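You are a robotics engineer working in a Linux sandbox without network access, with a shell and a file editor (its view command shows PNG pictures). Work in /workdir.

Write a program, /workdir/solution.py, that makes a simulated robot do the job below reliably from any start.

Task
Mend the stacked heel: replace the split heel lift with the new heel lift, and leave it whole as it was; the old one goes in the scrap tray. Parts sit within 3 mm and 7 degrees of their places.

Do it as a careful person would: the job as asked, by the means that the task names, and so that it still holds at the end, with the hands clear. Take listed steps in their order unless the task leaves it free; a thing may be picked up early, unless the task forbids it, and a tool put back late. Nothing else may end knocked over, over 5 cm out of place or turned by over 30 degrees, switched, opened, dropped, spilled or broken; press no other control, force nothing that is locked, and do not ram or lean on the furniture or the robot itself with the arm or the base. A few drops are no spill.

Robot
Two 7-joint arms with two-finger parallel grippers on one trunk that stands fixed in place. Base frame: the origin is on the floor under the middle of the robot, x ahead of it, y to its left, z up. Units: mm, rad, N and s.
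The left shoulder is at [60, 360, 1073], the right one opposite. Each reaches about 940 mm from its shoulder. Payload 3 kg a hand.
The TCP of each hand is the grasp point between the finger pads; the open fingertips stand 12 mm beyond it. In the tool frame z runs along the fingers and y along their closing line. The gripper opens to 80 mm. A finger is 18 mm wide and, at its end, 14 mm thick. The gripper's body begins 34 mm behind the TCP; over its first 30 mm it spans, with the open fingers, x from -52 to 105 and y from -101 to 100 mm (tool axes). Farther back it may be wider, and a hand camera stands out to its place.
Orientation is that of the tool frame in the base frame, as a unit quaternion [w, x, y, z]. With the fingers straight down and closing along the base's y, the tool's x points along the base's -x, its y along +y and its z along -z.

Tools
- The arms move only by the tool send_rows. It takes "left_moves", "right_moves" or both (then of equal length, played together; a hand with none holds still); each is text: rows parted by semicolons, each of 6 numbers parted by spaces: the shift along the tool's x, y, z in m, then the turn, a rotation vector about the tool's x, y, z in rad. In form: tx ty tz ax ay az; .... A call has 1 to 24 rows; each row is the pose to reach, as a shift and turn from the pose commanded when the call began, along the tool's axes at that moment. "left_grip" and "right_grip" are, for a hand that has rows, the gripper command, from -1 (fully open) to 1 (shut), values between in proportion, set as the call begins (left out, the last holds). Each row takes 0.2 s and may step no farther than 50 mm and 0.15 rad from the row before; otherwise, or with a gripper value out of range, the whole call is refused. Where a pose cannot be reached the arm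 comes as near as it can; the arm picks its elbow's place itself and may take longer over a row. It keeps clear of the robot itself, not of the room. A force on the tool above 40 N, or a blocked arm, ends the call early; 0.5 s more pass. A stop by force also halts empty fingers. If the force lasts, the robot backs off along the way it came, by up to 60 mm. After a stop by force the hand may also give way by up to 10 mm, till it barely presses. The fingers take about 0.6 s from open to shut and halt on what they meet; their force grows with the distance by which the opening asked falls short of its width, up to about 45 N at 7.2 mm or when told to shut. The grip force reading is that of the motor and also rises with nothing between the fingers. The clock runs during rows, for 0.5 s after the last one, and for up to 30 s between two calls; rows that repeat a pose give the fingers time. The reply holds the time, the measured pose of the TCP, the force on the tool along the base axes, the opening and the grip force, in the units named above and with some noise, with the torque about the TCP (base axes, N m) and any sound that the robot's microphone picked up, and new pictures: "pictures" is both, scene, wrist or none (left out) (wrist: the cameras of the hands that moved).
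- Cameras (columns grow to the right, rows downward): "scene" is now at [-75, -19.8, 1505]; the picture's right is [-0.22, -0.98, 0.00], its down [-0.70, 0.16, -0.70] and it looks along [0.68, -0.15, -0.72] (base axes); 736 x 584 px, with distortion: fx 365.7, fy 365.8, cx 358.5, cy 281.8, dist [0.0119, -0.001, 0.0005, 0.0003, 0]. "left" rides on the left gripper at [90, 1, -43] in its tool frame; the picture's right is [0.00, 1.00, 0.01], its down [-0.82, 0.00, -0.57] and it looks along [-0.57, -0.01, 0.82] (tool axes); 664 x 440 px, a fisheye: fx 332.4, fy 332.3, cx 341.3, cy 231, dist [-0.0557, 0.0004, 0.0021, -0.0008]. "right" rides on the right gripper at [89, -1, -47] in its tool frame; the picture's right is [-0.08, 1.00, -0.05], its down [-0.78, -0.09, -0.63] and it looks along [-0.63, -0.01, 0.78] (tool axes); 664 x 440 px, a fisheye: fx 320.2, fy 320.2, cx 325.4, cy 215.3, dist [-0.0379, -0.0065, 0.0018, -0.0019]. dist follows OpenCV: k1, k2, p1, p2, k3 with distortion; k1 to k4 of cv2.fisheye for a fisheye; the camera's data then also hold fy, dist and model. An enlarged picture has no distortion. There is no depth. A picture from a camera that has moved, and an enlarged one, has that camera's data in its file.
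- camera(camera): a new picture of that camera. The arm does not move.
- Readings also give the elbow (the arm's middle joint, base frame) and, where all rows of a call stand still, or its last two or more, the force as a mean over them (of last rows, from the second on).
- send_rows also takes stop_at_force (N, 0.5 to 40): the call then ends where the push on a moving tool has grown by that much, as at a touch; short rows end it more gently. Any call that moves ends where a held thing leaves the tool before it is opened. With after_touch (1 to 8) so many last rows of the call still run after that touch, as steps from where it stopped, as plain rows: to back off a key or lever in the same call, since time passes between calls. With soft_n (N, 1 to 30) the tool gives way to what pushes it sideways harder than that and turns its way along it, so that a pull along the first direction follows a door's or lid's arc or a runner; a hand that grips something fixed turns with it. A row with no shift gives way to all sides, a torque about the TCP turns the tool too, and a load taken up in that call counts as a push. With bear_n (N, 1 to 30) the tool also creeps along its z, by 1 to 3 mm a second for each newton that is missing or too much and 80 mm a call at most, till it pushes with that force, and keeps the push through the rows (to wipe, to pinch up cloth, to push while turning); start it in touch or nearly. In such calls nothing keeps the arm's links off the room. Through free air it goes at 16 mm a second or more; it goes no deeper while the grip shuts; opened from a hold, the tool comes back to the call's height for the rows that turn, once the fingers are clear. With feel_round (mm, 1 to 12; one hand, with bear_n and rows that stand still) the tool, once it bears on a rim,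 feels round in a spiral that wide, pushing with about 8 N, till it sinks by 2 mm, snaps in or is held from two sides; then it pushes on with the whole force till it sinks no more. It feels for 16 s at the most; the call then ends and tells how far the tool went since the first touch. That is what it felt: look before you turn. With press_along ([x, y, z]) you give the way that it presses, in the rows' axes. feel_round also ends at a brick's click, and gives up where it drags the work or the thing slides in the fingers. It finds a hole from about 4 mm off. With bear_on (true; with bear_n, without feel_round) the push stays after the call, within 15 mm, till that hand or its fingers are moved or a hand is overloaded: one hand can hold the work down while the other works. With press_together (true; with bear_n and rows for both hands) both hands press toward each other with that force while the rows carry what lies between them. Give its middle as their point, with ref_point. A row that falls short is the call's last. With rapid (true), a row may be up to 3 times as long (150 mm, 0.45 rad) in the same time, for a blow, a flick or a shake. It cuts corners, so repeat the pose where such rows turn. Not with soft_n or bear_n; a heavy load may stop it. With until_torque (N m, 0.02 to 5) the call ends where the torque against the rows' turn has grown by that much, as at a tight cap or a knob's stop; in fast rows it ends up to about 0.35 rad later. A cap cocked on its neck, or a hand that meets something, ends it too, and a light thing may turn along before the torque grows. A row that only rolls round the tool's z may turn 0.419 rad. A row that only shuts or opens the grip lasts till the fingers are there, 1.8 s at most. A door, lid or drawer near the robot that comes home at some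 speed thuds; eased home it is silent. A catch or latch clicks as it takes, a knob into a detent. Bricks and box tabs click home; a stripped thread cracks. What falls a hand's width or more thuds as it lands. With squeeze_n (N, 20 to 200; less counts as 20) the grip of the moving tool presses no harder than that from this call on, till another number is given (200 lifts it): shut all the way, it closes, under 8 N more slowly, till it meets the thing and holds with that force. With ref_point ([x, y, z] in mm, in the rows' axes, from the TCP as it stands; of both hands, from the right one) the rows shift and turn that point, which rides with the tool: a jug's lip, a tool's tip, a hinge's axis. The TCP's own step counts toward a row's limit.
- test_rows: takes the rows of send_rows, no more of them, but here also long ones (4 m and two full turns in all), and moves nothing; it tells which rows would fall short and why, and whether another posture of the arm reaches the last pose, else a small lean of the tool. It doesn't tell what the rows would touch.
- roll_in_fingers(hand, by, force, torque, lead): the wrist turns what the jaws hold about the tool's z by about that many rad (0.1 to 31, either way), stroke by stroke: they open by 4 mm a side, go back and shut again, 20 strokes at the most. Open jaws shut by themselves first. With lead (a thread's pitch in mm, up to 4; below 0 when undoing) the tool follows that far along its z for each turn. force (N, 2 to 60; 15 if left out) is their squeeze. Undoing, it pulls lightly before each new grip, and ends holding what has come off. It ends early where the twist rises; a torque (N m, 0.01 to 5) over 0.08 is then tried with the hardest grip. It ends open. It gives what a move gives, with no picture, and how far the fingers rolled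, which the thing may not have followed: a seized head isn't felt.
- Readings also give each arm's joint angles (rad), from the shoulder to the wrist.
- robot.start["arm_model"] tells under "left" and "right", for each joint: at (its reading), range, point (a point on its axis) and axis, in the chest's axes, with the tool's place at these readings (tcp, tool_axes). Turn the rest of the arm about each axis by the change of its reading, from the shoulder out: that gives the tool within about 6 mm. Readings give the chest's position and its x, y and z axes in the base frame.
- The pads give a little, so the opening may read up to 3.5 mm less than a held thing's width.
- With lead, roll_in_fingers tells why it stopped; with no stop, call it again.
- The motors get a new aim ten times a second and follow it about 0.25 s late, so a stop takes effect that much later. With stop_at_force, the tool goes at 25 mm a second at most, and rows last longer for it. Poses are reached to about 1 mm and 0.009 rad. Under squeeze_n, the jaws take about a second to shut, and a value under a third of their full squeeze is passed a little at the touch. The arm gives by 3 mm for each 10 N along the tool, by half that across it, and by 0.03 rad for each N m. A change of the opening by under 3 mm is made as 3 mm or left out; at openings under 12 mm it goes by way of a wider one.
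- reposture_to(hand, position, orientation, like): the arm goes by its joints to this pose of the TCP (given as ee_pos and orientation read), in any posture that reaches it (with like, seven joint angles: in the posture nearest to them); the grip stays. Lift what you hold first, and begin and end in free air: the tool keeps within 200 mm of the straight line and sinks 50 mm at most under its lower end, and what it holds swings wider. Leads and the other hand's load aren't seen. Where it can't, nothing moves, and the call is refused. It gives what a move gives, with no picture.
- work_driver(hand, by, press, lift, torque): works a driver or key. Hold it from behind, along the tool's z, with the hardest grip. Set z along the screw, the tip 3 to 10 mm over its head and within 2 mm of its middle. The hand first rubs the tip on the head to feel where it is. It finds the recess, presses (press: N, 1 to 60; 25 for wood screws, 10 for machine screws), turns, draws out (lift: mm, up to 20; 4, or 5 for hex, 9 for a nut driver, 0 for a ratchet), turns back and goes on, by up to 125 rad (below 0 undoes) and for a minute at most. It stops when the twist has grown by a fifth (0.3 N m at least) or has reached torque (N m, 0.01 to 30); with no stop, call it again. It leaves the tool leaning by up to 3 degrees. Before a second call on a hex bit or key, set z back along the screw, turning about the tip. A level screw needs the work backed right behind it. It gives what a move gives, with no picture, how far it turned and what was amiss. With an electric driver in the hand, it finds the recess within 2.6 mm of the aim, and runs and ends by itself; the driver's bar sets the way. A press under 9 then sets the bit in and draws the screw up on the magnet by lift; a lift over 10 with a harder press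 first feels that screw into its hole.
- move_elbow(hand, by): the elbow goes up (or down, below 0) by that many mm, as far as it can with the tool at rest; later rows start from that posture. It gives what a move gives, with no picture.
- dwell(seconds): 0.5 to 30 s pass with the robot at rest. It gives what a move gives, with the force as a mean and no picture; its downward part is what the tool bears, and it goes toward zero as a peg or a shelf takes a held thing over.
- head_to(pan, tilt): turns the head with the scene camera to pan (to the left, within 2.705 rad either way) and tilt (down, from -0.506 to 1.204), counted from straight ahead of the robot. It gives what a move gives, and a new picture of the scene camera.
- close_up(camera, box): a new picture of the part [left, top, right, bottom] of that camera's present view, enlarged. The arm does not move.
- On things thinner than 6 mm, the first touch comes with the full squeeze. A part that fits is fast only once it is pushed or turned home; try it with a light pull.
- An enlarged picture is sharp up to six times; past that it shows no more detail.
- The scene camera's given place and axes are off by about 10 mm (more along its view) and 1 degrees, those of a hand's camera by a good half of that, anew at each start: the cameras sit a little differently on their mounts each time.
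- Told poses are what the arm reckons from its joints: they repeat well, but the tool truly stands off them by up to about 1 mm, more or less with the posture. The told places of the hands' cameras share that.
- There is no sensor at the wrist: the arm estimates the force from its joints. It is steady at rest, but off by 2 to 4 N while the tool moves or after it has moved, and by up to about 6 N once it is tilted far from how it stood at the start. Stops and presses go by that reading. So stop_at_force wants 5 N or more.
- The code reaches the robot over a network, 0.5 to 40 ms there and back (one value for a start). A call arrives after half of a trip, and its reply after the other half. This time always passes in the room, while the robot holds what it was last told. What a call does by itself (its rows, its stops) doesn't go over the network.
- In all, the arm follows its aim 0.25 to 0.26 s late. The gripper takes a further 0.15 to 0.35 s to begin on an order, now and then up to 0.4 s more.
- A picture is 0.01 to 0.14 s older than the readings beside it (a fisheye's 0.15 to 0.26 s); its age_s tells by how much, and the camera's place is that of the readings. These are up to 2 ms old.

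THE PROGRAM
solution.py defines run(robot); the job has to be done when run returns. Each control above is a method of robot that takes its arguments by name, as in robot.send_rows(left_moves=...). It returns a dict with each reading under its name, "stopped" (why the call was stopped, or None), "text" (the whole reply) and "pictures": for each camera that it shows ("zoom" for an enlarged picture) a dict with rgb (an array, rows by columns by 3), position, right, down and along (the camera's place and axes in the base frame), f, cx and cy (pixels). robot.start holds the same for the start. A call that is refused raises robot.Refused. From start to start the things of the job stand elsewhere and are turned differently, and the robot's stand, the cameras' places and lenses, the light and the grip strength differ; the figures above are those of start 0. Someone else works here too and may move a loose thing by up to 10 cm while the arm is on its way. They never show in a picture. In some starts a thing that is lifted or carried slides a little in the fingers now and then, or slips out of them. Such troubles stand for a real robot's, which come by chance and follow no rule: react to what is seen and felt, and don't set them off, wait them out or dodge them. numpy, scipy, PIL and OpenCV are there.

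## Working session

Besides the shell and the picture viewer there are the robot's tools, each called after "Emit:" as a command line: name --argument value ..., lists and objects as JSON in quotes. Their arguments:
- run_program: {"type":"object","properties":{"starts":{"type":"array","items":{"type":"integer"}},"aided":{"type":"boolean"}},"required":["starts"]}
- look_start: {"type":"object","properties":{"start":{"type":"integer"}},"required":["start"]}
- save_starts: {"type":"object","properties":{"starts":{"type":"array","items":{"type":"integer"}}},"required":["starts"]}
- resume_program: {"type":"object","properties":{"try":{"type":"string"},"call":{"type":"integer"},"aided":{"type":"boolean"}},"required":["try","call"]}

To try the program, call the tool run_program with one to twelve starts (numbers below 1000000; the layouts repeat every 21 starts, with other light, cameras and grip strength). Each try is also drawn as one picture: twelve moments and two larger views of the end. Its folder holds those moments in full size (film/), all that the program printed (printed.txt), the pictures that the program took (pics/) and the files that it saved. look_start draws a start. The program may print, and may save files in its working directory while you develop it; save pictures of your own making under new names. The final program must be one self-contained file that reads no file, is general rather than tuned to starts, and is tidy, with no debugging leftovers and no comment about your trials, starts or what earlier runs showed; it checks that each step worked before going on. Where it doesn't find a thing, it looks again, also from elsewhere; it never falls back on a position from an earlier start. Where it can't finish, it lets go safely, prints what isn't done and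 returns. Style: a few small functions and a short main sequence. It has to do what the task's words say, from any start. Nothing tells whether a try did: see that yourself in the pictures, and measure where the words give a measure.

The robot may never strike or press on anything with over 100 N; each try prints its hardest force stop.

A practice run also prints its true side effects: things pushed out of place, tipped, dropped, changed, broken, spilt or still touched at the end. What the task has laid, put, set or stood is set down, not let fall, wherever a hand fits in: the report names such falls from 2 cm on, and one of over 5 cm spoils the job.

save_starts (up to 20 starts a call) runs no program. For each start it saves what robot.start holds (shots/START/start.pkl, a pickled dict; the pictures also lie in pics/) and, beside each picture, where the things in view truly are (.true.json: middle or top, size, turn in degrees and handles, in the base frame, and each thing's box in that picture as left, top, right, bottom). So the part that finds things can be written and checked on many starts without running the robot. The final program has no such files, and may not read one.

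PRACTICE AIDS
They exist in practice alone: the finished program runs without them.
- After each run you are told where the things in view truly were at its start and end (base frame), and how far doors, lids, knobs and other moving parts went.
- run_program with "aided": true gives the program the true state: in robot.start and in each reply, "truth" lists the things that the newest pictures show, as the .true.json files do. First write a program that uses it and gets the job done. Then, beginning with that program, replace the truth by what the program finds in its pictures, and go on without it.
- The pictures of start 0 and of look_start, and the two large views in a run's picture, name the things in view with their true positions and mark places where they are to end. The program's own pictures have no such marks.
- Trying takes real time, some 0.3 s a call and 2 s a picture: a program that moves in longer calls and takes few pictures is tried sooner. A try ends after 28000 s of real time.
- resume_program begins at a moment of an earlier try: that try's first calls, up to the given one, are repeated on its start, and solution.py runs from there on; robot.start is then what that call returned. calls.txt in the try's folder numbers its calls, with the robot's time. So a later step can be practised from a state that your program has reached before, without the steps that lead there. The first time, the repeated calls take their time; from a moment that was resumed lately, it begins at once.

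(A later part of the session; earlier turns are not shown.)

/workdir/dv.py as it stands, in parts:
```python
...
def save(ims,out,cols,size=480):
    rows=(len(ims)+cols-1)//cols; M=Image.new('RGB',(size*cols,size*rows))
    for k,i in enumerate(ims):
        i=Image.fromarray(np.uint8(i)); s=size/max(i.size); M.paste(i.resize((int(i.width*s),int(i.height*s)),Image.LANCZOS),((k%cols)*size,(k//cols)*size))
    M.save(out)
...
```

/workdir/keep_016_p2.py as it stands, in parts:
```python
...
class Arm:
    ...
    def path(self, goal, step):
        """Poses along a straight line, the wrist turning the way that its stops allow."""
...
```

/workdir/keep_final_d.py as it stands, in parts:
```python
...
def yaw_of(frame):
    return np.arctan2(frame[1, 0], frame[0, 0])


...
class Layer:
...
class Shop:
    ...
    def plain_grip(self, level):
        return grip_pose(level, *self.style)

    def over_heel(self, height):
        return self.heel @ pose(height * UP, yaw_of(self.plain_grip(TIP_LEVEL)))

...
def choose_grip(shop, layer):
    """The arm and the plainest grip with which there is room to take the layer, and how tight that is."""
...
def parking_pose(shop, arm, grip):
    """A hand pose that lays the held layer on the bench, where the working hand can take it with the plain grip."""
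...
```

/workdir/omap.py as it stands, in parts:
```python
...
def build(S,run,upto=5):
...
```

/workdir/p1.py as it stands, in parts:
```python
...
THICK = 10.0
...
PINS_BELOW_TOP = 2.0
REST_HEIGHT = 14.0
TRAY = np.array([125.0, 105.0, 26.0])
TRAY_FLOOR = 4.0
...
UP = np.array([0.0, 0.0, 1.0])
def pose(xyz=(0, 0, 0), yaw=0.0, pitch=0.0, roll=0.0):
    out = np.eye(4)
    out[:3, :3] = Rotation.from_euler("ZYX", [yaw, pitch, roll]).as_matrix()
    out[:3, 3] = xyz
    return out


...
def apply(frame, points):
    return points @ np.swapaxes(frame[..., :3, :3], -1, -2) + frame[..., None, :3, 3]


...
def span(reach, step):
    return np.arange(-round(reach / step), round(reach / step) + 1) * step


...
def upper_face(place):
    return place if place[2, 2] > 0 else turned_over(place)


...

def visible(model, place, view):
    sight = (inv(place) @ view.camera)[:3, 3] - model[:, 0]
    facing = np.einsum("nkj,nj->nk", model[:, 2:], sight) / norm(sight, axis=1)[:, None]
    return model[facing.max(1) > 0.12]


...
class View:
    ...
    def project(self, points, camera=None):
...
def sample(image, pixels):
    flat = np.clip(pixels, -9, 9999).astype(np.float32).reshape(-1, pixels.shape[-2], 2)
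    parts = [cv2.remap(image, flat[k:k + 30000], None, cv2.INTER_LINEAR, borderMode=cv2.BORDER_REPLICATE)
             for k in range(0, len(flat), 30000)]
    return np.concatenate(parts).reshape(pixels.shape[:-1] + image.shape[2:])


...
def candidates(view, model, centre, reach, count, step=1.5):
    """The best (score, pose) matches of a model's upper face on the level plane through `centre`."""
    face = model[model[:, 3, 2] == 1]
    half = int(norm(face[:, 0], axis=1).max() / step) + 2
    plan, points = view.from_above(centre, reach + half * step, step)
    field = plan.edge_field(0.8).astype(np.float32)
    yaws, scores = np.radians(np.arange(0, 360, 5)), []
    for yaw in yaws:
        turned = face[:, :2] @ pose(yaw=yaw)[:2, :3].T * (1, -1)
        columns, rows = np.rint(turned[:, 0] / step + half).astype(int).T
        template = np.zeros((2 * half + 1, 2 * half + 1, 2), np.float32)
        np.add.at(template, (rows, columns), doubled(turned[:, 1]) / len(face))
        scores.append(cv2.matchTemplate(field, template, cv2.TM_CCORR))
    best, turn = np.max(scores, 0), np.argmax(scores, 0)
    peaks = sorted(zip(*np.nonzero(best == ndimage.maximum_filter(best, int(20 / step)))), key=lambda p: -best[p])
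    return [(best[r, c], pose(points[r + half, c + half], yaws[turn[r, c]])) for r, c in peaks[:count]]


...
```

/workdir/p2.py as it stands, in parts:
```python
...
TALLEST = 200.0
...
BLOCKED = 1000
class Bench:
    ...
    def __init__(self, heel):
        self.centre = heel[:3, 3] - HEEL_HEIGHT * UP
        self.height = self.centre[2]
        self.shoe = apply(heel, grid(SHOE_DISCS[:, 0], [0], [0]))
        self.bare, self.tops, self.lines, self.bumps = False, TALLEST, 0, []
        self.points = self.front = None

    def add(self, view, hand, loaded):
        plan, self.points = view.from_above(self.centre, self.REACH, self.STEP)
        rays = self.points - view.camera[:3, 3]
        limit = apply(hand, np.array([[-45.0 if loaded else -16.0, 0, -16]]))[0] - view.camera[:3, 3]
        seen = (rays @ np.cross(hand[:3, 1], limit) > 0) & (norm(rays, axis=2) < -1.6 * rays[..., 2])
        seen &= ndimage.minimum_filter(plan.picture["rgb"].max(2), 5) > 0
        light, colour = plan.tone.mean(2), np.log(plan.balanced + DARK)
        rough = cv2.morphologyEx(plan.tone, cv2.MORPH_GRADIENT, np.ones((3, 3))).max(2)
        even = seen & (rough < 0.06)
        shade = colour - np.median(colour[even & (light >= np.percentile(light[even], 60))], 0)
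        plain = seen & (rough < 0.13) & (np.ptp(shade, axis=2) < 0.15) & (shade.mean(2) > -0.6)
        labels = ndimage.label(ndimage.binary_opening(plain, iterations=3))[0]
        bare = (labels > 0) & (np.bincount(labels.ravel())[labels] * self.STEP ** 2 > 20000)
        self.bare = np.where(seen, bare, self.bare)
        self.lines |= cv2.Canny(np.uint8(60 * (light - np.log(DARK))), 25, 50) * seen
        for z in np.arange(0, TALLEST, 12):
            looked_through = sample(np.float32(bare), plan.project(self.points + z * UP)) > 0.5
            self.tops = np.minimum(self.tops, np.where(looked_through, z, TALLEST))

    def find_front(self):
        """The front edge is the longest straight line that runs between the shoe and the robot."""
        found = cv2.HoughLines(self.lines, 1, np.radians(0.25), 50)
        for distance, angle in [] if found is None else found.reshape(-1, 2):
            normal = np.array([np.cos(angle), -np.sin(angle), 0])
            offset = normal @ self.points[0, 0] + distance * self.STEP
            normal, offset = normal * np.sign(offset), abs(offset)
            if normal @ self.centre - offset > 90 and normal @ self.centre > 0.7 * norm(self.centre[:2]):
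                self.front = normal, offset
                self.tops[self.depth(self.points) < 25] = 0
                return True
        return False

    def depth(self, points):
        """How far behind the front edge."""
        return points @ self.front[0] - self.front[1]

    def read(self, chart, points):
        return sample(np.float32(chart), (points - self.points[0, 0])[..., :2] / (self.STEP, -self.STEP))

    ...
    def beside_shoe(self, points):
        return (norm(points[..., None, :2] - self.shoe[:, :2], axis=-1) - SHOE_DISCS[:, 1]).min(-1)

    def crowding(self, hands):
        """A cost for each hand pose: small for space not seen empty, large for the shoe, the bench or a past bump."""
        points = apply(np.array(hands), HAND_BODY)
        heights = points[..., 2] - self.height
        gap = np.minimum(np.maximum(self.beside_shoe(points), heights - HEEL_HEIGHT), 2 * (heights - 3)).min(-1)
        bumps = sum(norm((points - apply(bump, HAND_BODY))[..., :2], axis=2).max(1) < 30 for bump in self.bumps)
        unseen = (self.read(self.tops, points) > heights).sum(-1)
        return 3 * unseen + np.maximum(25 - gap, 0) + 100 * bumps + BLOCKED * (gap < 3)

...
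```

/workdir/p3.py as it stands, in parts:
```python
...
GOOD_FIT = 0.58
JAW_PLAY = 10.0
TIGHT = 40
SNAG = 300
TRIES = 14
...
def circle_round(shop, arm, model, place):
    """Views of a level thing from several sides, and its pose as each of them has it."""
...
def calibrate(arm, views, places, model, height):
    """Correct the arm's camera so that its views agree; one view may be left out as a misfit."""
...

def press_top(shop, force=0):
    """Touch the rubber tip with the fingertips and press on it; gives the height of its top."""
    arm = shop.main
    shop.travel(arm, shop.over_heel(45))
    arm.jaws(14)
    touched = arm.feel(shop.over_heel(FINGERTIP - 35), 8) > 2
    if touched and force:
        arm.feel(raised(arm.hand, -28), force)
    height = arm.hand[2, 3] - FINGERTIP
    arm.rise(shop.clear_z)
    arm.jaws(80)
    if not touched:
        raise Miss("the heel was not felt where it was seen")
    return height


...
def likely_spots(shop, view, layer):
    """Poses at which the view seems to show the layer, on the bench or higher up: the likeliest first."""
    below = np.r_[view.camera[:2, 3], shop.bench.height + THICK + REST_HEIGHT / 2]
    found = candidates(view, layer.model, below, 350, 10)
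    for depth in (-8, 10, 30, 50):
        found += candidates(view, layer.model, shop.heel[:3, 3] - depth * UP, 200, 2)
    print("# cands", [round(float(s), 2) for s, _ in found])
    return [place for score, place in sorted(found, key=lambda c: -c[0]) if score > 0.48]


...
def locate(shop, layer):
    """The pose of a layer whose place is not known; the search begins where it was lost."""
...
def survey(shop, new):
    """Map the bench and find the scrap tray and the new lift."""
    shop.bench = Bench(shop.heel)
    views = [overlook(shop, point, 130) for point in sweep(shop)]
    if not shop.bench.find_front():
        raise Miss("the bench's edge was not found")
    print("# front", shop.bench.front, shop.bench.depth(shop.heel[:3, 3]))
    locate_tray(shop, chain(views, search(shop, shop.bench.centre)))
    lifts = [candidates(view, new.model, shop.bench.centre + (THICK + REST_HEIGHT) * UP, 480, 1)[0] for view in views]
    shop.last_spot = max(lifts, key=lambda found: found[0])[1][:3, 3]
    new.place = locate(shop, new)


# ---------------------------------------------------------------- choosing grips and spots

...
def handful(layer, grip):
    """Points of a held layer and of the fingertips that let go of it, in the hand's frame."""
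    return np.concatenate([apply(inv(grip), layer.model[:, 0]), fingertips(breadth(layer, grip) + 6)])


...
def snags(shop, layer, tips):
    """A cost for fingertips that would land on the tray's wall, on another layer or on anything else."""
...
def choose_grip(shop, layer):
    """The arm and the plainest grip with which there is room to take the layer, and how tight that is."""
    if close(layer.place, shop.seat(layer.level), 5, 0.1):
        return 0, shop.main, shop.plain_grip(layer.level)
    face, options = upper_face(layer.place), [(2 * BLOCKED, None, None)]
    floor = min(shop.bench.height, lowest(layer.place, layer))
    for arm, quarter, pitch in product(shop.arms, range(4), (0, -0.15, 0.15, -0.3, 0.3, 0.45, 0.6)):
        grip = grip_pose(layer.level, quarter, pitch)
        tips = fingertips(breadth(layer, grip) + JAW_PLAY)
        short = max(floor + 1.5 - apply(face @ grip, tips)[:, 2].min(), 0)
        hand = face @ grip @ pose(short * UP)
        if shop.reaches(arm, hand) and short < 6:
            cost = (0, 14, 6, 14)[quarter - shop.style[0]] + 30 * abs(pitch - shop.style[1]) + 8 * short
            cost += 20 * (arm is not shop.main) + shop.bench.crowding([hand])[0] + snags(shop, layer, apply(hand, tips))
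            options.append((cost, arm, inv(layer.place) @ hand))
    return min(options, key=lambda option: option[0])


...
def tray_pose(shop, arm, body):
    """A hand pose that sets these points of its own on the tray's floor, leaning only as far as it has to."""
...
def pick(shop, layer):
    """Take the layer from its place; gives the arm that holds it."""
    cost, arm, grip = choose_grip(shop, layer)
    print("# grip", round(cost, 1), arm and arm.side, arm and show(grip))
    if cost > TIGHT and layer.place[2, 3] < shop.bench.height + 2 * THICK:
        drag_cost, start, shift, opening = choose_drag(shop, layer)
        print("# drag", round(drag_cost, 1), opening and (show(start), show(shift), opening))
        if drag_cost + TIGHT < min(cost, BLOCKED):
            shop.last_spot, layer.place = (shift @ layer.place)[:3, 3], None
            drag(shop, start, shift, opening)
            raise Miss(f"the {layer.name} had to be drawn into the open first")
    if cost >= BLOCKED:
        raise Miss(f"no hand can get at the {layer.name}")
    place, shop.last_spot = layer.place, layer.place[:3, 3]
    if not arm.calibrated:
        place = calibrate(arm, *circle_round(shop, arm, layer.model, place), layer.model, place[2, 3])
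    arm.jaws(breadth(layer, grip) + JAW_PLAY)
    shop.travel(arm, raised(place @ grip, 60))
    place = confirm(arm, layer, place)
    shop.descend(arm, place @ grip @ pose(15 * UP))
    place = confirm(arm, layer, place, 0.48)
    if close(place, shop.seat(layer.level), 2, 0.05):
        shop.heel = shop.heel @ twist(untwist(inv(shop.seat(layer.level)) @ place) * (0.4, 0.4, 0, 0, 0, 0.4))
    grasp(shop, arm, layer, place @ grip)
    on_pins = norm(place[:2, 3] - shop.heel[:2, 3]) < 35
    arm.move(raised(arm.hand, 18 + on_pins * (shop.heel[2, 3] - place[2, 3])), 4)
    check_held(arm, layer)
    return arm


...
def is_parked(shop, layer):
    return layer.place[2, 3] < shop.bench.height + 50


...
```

View /workdir/v/a.png

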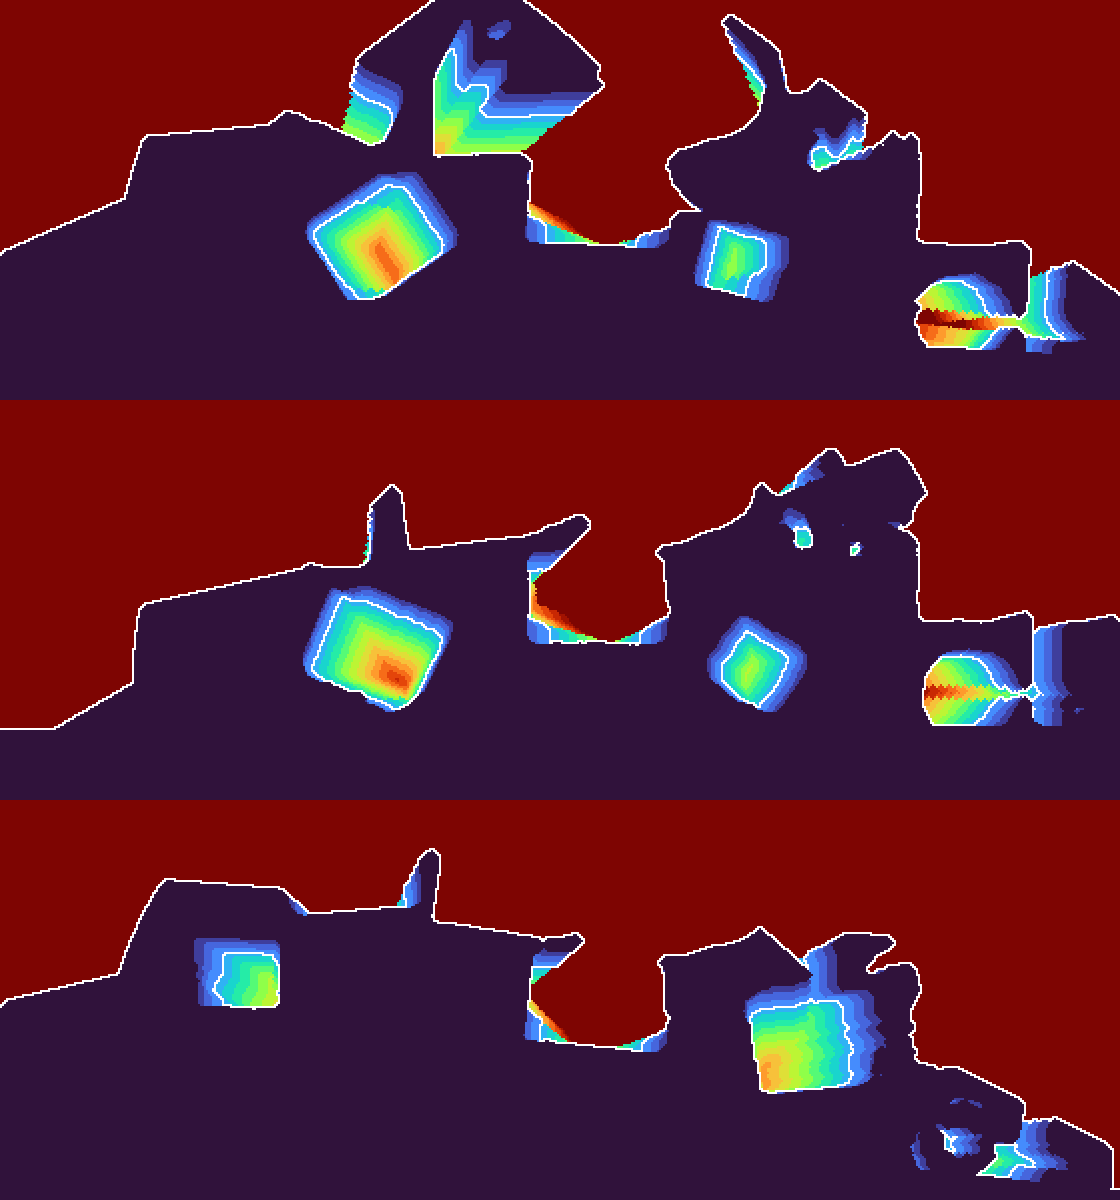

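```bash
cd /workdir && for k in 1 2 3; do cp p$k.py keep_d_p$k.py; done; cat ed.py; cat > v/e1.py <<'E'
import sys; sys.path.insert(0,'/workdir')
def sub(f,a,b):
    t=open(f).read(); assert t.count(a)==1,(f,a,t.count(a)); open(f,'w').write(t.replace(a,b))
sub('p2.py','''        self.points = self.front = None

''','''        self.points = self.front = self.padded = None

    def cap(self, heights):
        """Note that nothing stands taller than this; the padded chart keeps thin things from slipping through."""
        self.tops = np.minimum(self.tops, heights)
        self.padded = ndimage.maximum_filter(self.tops, 13) + 8

    def cap_round(self, place, size):
        """Note that nothing stands taller than this place within a rectangle round it."""
        inside = (np.abs(apply(inv(place), self.points))[..., :2] < size[:2] / 2 + 12).all(-1)
        self.cap(np.where(inside, place[2, 3] - self.height, TALLEST))

''')
sub('p2.py','''        for z in np.arange(0, TALLEST, 12):
            looked_through = sample(np.float32(bare), plan.project(self.points + z * UP)) > 0.5
            self.tops = np.minimum(self.tops, np.where(looked_through, z, TALLEST))
''','''        self.cap(np.min([np.where(sample(np.float32(bare), plan.project(self.points + z * UP)) > 0.5, z, TALLEST)
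                         for z in np.arange(0, TALLEST, 12)], 0))
''')
sub('p2.py','''                self.tops[self.depth(self.points) < 25] = 0
''','''                self.cap(TALLEST * (self.depth(self.points) > 25))
''')
sub('p2.py','unseen = (self.read(self.tops, points) > heights).sum(-1)','unseen = (self.read(self.padded, points) > heights).sum(-1)')
sub('p1.py','REST_HEIGHT = 14.0\n','REST = np.array([90.0, 75.0, 14.0])\n')
sub('p3.py','THICK + REST_HEIGHT / 2','THICK + REST[2] / 2')
sub('p3.py','(THICK + REST_HEIGHT) * UP','(THICK + REST[2]) * UP')
sub('p3.py','''    new.place = locate(shop, new)
''','''    new.place = locate(shop, new)
    shop.bench.cap_round(shop.tray, TRAY)
    shop.bench.cap_round(new.place, REST)
''')
# upside-down calibration
sub('p1.py','face = model[model[:, 3, 2] == 1]','face = model[model[:, 3, 2] > 0.9]')
sub('p1.py','''def visible(model, place, view):''','''def moved(model, frame):
    return model @ frame[:3, :3].T + np.outer((1, 0, 0, 0), frame[:3, 3])


def visible(model, place, view):''')
sub('p3.py','''        place = calibrate(arm, *circle_round(shop, arm, layer.model, place), layer.model, place[2, 3])
''','''        place = calibrate_on(shop, arm, layer)
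''')
sub('p3.py','''def press_top(shop, force=0):''','''def calibrate_on(shop, arm, layer):
    """Calibrate the other hand's camera on a layer that lies level, either face up; gives the layer's pose."""
    face = upper_face(layer.place)
    flip = inv(face) @ layer.place
    model = moved(layer.model, flip)
    return calibrate(arm, *circle_round(shop, arm, model, face), model, face[2, 3]) @ flip


def press_top(shop, force=0):''')
sub('p3.py','''    for arm, quarter, pitch in product(shop.arms, range(4), (0, -0.15, 0.15, -0.3, 0.3, 0.45, 0.6)):''',
'''    arms = [arm for arm in shop.arms if arm.calibrated or face[2, 2] > 0.997]
    for arm, quarter, pitch in product(arms, range(4), 0.15 + span(0.6, 0.15)):''')
sub('p3.py','''    if cost > TIGHT and layer.place[2, 3] < shop.bench.height + 2 * THICK:''',
'''    low = layer.place[2, 3] < shop.bench.height + 2 * THICK
    if cost >= (TIGHT if low else BLOCKED) and is_parked(shop, layer):''')
E
python3 v/e1.py && python3 final.py; ls -d runs/04[3469]_start2* | wc -l
```

```text
def sub(s,a,b):
    assert a in s, a
    return s.replace(a,b)
def between(s,a,b,new):
    i=s.index(a); j=s.index(b,i); return s[:i]+new+s[j:]
unused: ['__init__', 'run']
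undefined: []
long: []
1475 lines
46
```

Emit:
save_starts --starts '[2013,2014,2015,2016,2017,2018,2019,2020,2021,2022,2023,2024,2026,2027,2028,2029,2030,2031,2032,2033]'

```text
shots/2013: start.pkl, pics/000_scene.true.json, pics/000_right.true.json, pics/000_left.true.json
shots/2014: start.pkl, pics/000_scene.true.json, pics/000_right.true.json, pics/000_left.true.json
shots/2015: start.pkl, pics/000_scene.true.json, pics/000_right.true.json, pics/000_left.true.json
shots/2016: start.pkl, pics/000_scene.true.json, pics/000_right.true.json, pics/000_left.true.json
shots/2017: start.pkl, pics/000_scene.true.json, pics/000_right.true.json, pics/000_left.true.json
shots/2018: start.pkl, pics/000_scene.true.json, pics/000_right.true.json, pics/000_left.true.json
shots/2019: start.pkl, pics/000_scene.true.json, pics/000_right.true.json, pics/000_left.true.json
shots/2020: start.pkl, pics/000_scene.true.json, pics/000_right.true.json, pics/000_left.true.json
shots/2021: start.pkl, pics/000_scene.true.json, pics/000_right.true.json, pics/000_left.true.json
shots/2022: start.pkl, pics/000_scene.true.json, pics/000_right.true.json, pics/000_left.true.json
shots/2023: start.pkl, pics/000_scene.true.json, pics/000_right.true.json, pics/000_left.true.json
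shots/2024: start.pkl, pics/000_scene.true.json, pics/000_right.true.json, pics/000_left.true.json
shots/2026: start.pkl, pics/000_scene.true.json, pics/000_right.true.json, pics/000_left.true.json
shots/2027: start.pkl, pics/000_scene.true.json, pics/000_right.true.json, pics/000_left.true.json
shots/2028: start.pkl, pics/000_scene.true.json, pics/000_right.true.json, pics/000_left.true.json
shots/2029: start.pkl, pics/000_scene.true.json, pics/000_right.true.json, pics/000_left.true.json
shots/2030: start.pkl, pics/000_scene.true.json, pics/000_right.true.json, pics/000_left.true.json
shots/2031: start.pkl, pics/000_scene.true.json, pics/000_right.true.json, pics/000_left.true.json
shots/2032: start.pkl, pics/000_scene.true.json, pics/000_right.true.json, pics/000_left.true.json
shots/2033: start.pkl, pics/000_scene.true.json, pics/000_right.true.json, pics/000_left.true.json
```

```bash
cd /workdir && cat > v/t5.py <<'E'
import sys,glob; sys.path.insert(0,'/workdir')
import keep_final_d as O, solution as N, omap, numpy as np, cv2
from numpy.linalg import inv
from multiprocessing import Pool
from PIL import Image
def one(s):
    run=sorted(glob.glob(f'runs/04[3469]_start{s}'))[-1][5:]; out=[]
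    for S in (O,N):
        try: shop=omap.build(S,run)
        except Exception as e: return f'{s} ERR {e!r}',None
        if 'new heel lift' not in shop.T: return f'{s} no truth',None
        p,y=shop.T['new heel lift']; new=S.Layer('new',1,S.pose(p+(0,0,5),np.radians(y))); shop.layers=[new]; a=shop.main; b=shop.bench
        if S is N: b.cap_round(shop.tray,S.TRAY); b.cap_round(new.place,S.REST)
        def g(l):
            c,arm,grip=S.choose_grip(shop,l)
            return '%d'%c+('' if arm is None else arm.side[0]+'q%d'%(round(S.yaw_of(grip)/1.57)%4)+'p%.2f'%-np.arcsin(grip[2,0])).replace('p0.00','').replace('p-0.00','').replace('rq0','')
        h=shop.over_heel(20); t=h@S.TOOL_TO_HAND
        a.reply={**a.reply,a.side+'_ee_pos':t[:3,3],a.side+'_orientation':np.roll(S.Rotation.from_matrix(t[:3,:3]).as_quat(),1)}
        im=cv2.applyColorMap(np.uint8(np.clip(b.tops,0,200)*1.27),cv2.COLORMAP_TURBO)[...,::-1].copy()
        txt='new '+g(new)
        for k in (4,3,2):
            hand=S.parking_pose(shop,a,shop.plain_grip(k)); l=S.Layer('x',k,hand@inv(shop.plain_grip(k))); shop.layers.append(l)
            o=(inv(shop.heel)@l.place)[:2,3]; txt+=' |%d,d%d c%s'%(o[0],b.depth(l.place[:3,3]),g(l))
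            for q in S.apply(hand,S.LOADED_HAND): cv2.circle(im,tuple(np.int32((q-b.points[0,0])[:2]/(2.5,-2.5))),1,((255,255,255),(255,255,0),(255,0,255))[4-k],-1)
        out.append(txt)
    return f'{s} '+'   >>  '.join(out),np.rot90(im[50:-50,190:340])
if __name__=='__main__':
    R=Pool(4).map(one,[*range(2013,2034),2037,2039,2043])
    for t,_ in R: print(t)
    ims=[i for _,i in R if i is not None]; ims+=[0*ims[0]]*(-len(ims)%3)
    Image.fromarray(np.vstack([np.hstack(ims[k:k+3]) for k in range(0,len(ims),3)])).save('v/a.png')
E
nproc; time python3 v/t5.py
```

```text
2
2013 new 34rq2 |-158,d133 c4 |-52,d68 c4 |-408,d123 c4   >>  new 37rq1p-0.15 |-158,d133 c4 |-52,d68 c4 |-408,d123 c4
2014 new 16 |-77,d88 c4 |197,d70 c4 |22,d61 c4   >>  new 18p-0.15 |-52,d75 c4 |247,d94 c4 |97,d59 c4
2015 new 25lq0 |-123,d181 c4lq0 |-211,d126 c4lq0 |-441,d174 c4lq0   >>  new 27lq0p-0.15 |-132,d172 c4lq0 |-220,d135 c4lq0 |-441,d174 c4lq0
2016 new 39rq3 |-87,d97 c4 |362,d172 c4 |0,d60 c4   >>  new 33rq3 |-25,d60 c4 |374,d134 c4 |-387,d72 c4
2017 new 18 |-103,d103 c4 |-340,d138 c4 |-267,d85 c4   >>  new 21 |-103,d103 c4 |-340,d138 c4 |-267,d85 c4
2018 new 43p-0.30 |-82,d93 c4 |-396,d113 c4 |363,d169 c4   >>  new 36p-0.45 |-82,d93 c4 |-396,d113 c4 |377,d144 c4
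2019 new 28rq2 |-173,d142 c4 |-96,d108 c4 |-19,d61 c4   >>  new 25rq2 |-198,d141 c4 |-70,d84 c4 |-157,d67 c4
2020 new 27rq2 |-188,d169 c4 |-103,d115 c4 |-229,d83 c4   >>  new 35rq2p-0.30 |-176,d156 c4 |-103,d103 c4 |-242,d83 c4
2021 new 19 |-162,d149 c4 |-86,d100 c4 |-186,d62 c4   >>  new 22 |-149,d137 c4 |-74,d87 c4 |-224,d87 c4
2022 no truth
2023 new 37rq2p-0.15 |-173,d164 c4 |-104,d109 c4 |-257,d130 c4   >>  new 45rq2 |-173,d164 c4 |-104,d109 c4 |-255,d117 c4
2024 new 21p-0.15 |-200,d167 c4 |-115,d114 c4 |-266,d94 c4   >>  new 19 |-213,d155 c4 |-115,d114 c4 |-278,d82 c4
2025 new 25rq2 |-185,d173 c4 |-105,d112 c4 |-432,d170 c4   >>  new 16rq2 |-176,d147 c4 |-424,d179 c4 |-96,d104 c4
2026 new 16 |-167,d154 c4 |-98,d96 c4 |-256,d140 c4   >>  new 10 |-156,d141 c4 |-74,d81 c4 |-247,d113 c4
2027 new 40rq3p-0.15 |-115,d128 c4 |-193,d94 c4 |-44,d61 c4   >>  new 37rq3p-0.15 |-104,d114 c4 |-193,d82 c4 |-176,d169 c7
2028 new 18 |-173,d159 c4 |-106,d89 c4 |-218,d81 c4   >>  new 15 |-173,d159 c4 |-106,d89 c4 |-28,d57 c4
2029 new 50rq1p-0.30 |-187,d171 c4 |-111,d122 c4 |-274,d133 c4   >>  new 62rq1p-0.30 |-174,d146 c4 |-99,d110 c4 |-274,d120 c4
2030 new 27rq2 |-201,d157 c4 |-103,d115 c4 |-19,d60 c4   >>  new 18rq2 |-165,d143 c4 |-80,d88 c4 |-194,d57 c4
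2031 new 29 |-130,d134 c4 |-61,d65 c4 |-199,d65 c4   >>  new 30rq1 |-155,d136 c4 |-72,d79 c4 |-199,d65 c4
2032 new 108rq1p0.60 |-173,d151 c4 |-96,d105 c4 |-272,d134 c4   >>  new 105lq2p-0.30 |-161,d152 c4 |-83,d93 c4 |-246,d110 c4
2033 new 19 |-191,d152 c4 |-106,d120 c4 |-279,d148 c4   >>  new 13 |-141,d148 c4 |-241,d144 c4 |-71,d79 c4
2037 new 39rq3 |-63,d74 c4 |362,d172 c4 |-388,d76 c4   >>  new 33rq3 |-25,d62 c4 |374,d110 c4 |-388,d76 c4
2039 new 43p-0.30 |-82,d93 c4 |-396,d114 c4 |376,d167 c4   >>  new 37p-0.45 |-56,d70 c4 |-396,d114 c4 |354,d116 c4
2043 new 2000 |-121,d148 c4 |-223,d162 c4 |-305,d103 c4   >>  new 47p0.75 |-120,d136 c4 |-221,d137 c4 |-303,d90 c4
real	6m40.639s
user	12m38.150s
sys	0m10.895s
```

View /workdir/v/a.png

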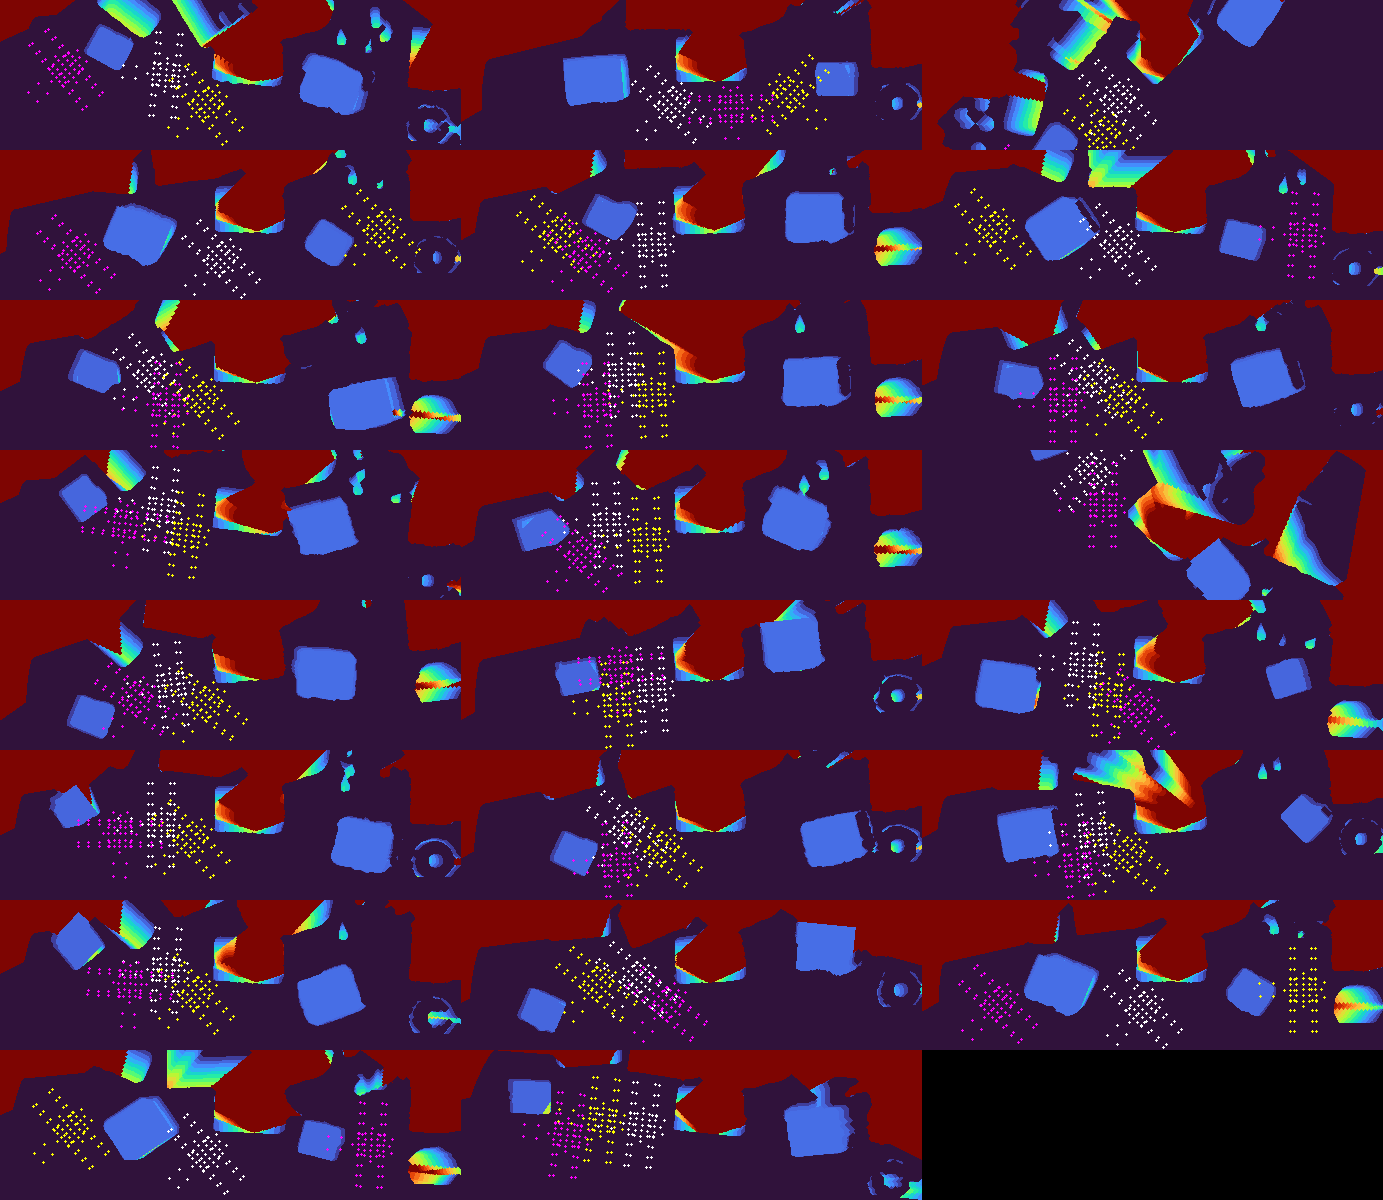

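```bash
cd /workdir && cat > v/e2.py <<'E'
def sub(f,a,b):
    t=open(f).read(); assert t.count(a)==1,(f,a,t.count(a)); open(f,'w').write(t.replace(a,b))
sub('p2.py','''        """Note that nothing stands taller than this; the padded chart keeps thin things from slipping through."""
        self.tops = np.minimum(self.tops, heights)
        self.padded = ndimage.maximum_filter(self.tops, 13) + 8
''','''        """Note that nothing stands taller than this. Thin things tip at a touch, so they get a wider berth."""
        self.tops = np.minimum(self.tops, heights)
        thin = (self.tops > ndimage.grey_opening(self.tops, 15) + 20) & (self.beside_shoe(self.points) > 45)
        self.padded = np.maximum(self.tops, 1.2 * ndimage.maximum_filter(self.tops * ndimage.binary_opening(thin), 17))
''')
sub('p3.py','''    for arm, quarter, pitch in product(arms, range(4), 0.15 + span(0.6, 0.15)):''',
'''    for arm, quarter, pitch in product(arms, range(4), (0, -0.15, 0.15, -0.3, 0.3, 0.45, 0.6, *STEEP)):''')
sub('p3.py','''            cost += 20 * (arm is not shop.main) + shop.bench.crowding([hand])[0] + snags(shop, layer, apply(hand, tips))
''','''            cost += 20 * (arm is not shop.main) + 50 * (pitch in STEEP)
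            cost += shop.bench.crowding([hand])[0] + snags(shop, layer, apply(hand, tips))
''')
sub('p3.py','JAW_PLAY = 10.0\n','JAW_PLAY = 10.0\nSTEEP = (-0.45, 0.75)\n')
E
python3 v/e2.py && python3 final.py && sed -i 's/for S in (O,N):/for S in (N,):/; s/Pool(4)/Pool(2)/' v/t5.py && time OMP_NUM_THREADS=1 OPENBLAS_NUM_THREADS=1 python3 v/t5.py
```

```text
unused: ['__init__', 'run']
undefined: []
long: []
1478 lines
2013 new 42rq1p-0.30 |-172,d145 c4 |-52,d68 c4 |-408,d123 c4
2014 new 10 |-52,d75 c4 |247,d94 c4 |47,d61 c4
2015 new 31lq0 |-141,d163 c4lq0 |-441,d174 c4lq0 |-219,d117 c4lq0
2016 new 33rq3 |-100,d59 c4 |0,d60 c4 |374,d134 c4
2017 new 15 |-103,d103 c4 |-340,d138 c4 |-267,d85 c4
2018 new 37p-0.30 |-82,d93 c4 |-396,d113 c4 |352,d155 c4
2019 new 25rq2 |-197,d128 c4 |-45,d72 c4 |-395,d57 c4
2020 new 34rq1p-0.15 |-188,d169 c4 |-103,d115 c4 |-241,d96 c4
2021 new 25p0.30 |-162,d137 c4 |-74,d87 c4 |-224,d74 c4
2022 no truth
2023 new 46p0.45 |-172,d152 c4 |-268,d116 c4 |-35,d67 c4
2024 new 15p-0.15 |-189,d141 c4 |-103,d101 c4 |-266,d94 c4
2025 new 16rq2 |-193,d146 c4 |-105,d112 c4 |-424,d179 c4
2026 new 10 |-167,d154 c4 |-98,d96 c4 |-237,d87 c4
2027 new 37rq3p-0.15 |-104,d114 c4 |-193,d82 c4 |-176,d169 c4
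2028 new 15 |-173,d159 c4 |-106,d89 c4 |-3,d59 c4
2029 new 62rq1p-0.30 |-187,d171 c4 |-111,d122 c4 |-274,d120 c4
2030 new 18rq2 |-177,d144 c4 |-92,d89 c4 |-6,d60 c4
2031 new 23 |-118,d121 c4 |-190,d165 c4 |-36,d63 c4
2032 new 118lq2p-0.15 |-161,d152 c4 |-83,d93 c4 |-271,d109 c4
2033 new 13 |-166,d150 c4 |-266,d146 c4 |-83,d93 c4
2037 new 33rq3 |-25,d62 c4 |374,d110 c4 |-100,d99 c7
2039 new 37p-0.30 |-82,d81 c4 |-396,d114 c4 |354,d104 c4
2043 new 94p0.75 |-121,d148 c4 |-221,d137 c4 |-63,d79 c4
real	2m5.200s
user	3m47.991s
sys	0m8.459s
```

View /workdir/v/a.png

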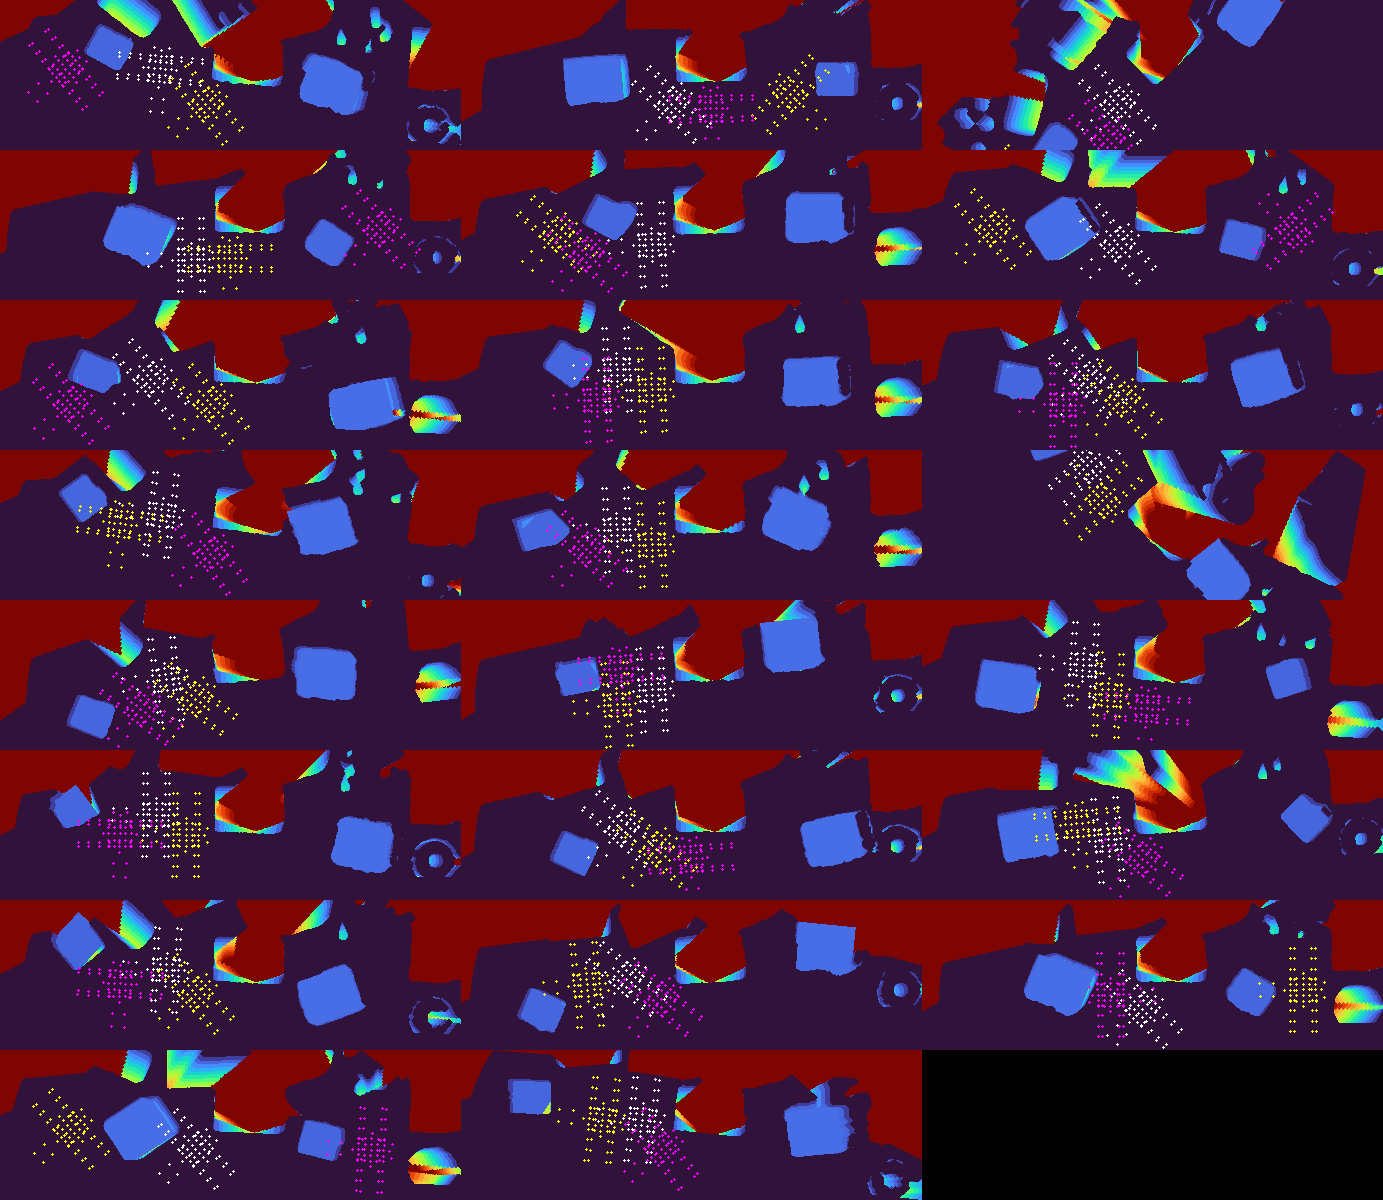

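```bash
cd /workdir && cat > v/e3.py <<'E'
def sub(f,a,b):
    t=open(f).read(); assert t.count(a)==1,(f,a,t.count(a)); open(f,'w').write(t.replace(a,b))
sub('p2.py','''        """Note that nothing stands taller than this. Thin things tip at a touch, so they get a wider berth."""
        self.tops = np.minimum(self.tops, heights)
        thin = (self.tops > ndimage.grey_opening(self.tops, 15) + 20) & (self.beside_shoe(self.points) > 45)
        self.padded = np.maximum(self.tops, 1.2 * ndimage.maximum_filter(self.tops * ndimage.binary_opening(thin), 17))
''','''        """Note that nothing stands taller than this. Slim things tip at a touch, so they get a wide berth."""
        self.tops = np.minimum(self.tops, heights)
        broad = ndimage.maximum_filter(ndimage.minimum_filter(self.tops > 0, 17), 33)
        self.berths = 1.2 * ndimage.maximum_filter(self.tops * ~broad, 19)
''')
sub('p2.py','self.front = self.padded = None','self.front = self.berths = None')
sub('p2.py','''        unseen = (self.read(self.padded, points) > heights).sum(-1)
        return 3 * unseen + np''','''        unseen, grazed = ((self.read(chart, points) > heights).sum(-1) for chart in (self.tops, self.berths))
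        return 3 * unseen + 8 * grazed + np''')
sub('v/t5.py',"        txt='new '","        im[b.berths>49]=im[b.berths>49]//2+90\n        txt='new '")
sub('v/t5.py',"        out.append(txt)","""        try:
            hand=S.tray_pose(shop,a,S.handful(new,shop.plain_grip(1))); txt+=' tray c%d lean%.2f'%(b.crowding([hand])[0],np.arccos(min(1,hand[2,2])))
            for q in S.apply(hand,S.LOADED_HAND): cv2.circle(im,tuple(np.int32((q-b.points[0,0])[:2]/(2.5,-2.5))),1,(0,255,0),-1)
        except S.Miss: txt+=' tray -'
        out.append(txt)""")
E
python3 v/e3.py && python3 final.py && time OMP_NUM_THREADS=1 OPENBLAS_NUM_THREADS=1 python3 v/t5.py
```

```text
unused: ['__init__', 'run']
undefined: []
long: []
1478 lines
2013 new 28rq2 |-173,d157 c4 |-52,d68 c4 |-408,d123 c4 tray c12 lean0.00
2014 new 10 |-101,d114 c4 |-27,d62 c4 |247,d94 c4 tray c0 lean0.00
2015 new 16lq0 |-123,d181 c4lq0 |-211,d144 c4lq0 |-441,d174 c4lq0 tray c9 lean0.21
2016 new 33rq3 |-87,d97 c4 |0,d60 c4 |374,d109 c4 tray c0 lean0.00
2017 new 12 |-103,d103 c4 |-340,d138 c4 |-267,d85 c4 tray c0 lean0.00
2018 new 37p-0.30 |-82,d93 c4 |-396,d113 c4 |352,d155 c4 tray c0 lean0.00
2019 new 22rq2 |-173,d142 c4 |-96,d108 c4 |-19,d61 c4 tray c0 lean0.00
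2020 new 21rq2 |-188,d169 c4 |-103,d115 c4 |-241,d96 c4 tray c0 lean0.00
2021 new 10 |-199,d149 c4 |-112,d125 c4 |-24,d62 c4 tray c0 lean0.00
2022 no truth
2023 new 30rq2 |-173,d164 c4 |-104,d109 c4 |-255,d117 c4 tray c17 lean0.15
2024 new 15p-0.15 |-200,d167 c4 |-115,d114 c4 |-266,d94 c4 tray c4 lean0.21
2025 new 16rq2 |-158,d147 c4 |-238,d190 c4 |-424,d179 c4 tray c20 lean0.30
2026 new 10 |-167,d154 c4 |-256,d140 c4 |-98,d96 c4 tray c7 lean0.21
2027 new 34rq3p-0.15 |-165,d143 c4 |-80,d88 c4 |-207,d70 c4 tray c21 lean0.00
2028 new 28 |-173,d159 c4 |-106,d89 c4 |-218,d81 c4 tray c0 lean0.00
2029 new 35rq1p-0.30 |-187,d171 c4 |-111,d122 c4 |-274,d133 c4 tray c0 lean0.00
2030 new 18rq2 |-201,d157 c4 |-103,d115 c4 |-181,d69 c4 tray c0 lean0.00
2031 new 23 |-155,d136 c4 |-72,d79 c4 |-199,d65 c4 tray c0 lean0.00
2032 new 81rq1p0.60 |-173,d151 c4 |-285,d134 c4 |-96,d105 c4 tray c0 lean0.00
2033 new 13 |-191,d152 c4 |-106,d120 c4 |-279,d148 c4 tray c4 lean0.15
2037 new 33rq3 |-88,d87 c4 |0,d61 c4 |374,d110 c4 tray c0 lean0.00
2039 new 37p-0.30 |-82,d81 c4 |-396,d114 c4 |391,d118 c4 tray c0 lean0.00
2043 new 88p0.75 |-121,d148 c4 |-223,d162 c4 |-305,d103 c4 tray c0 lean0.15
real	2m28.349s
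user	4m36.499s
sys	0m7.010s
```

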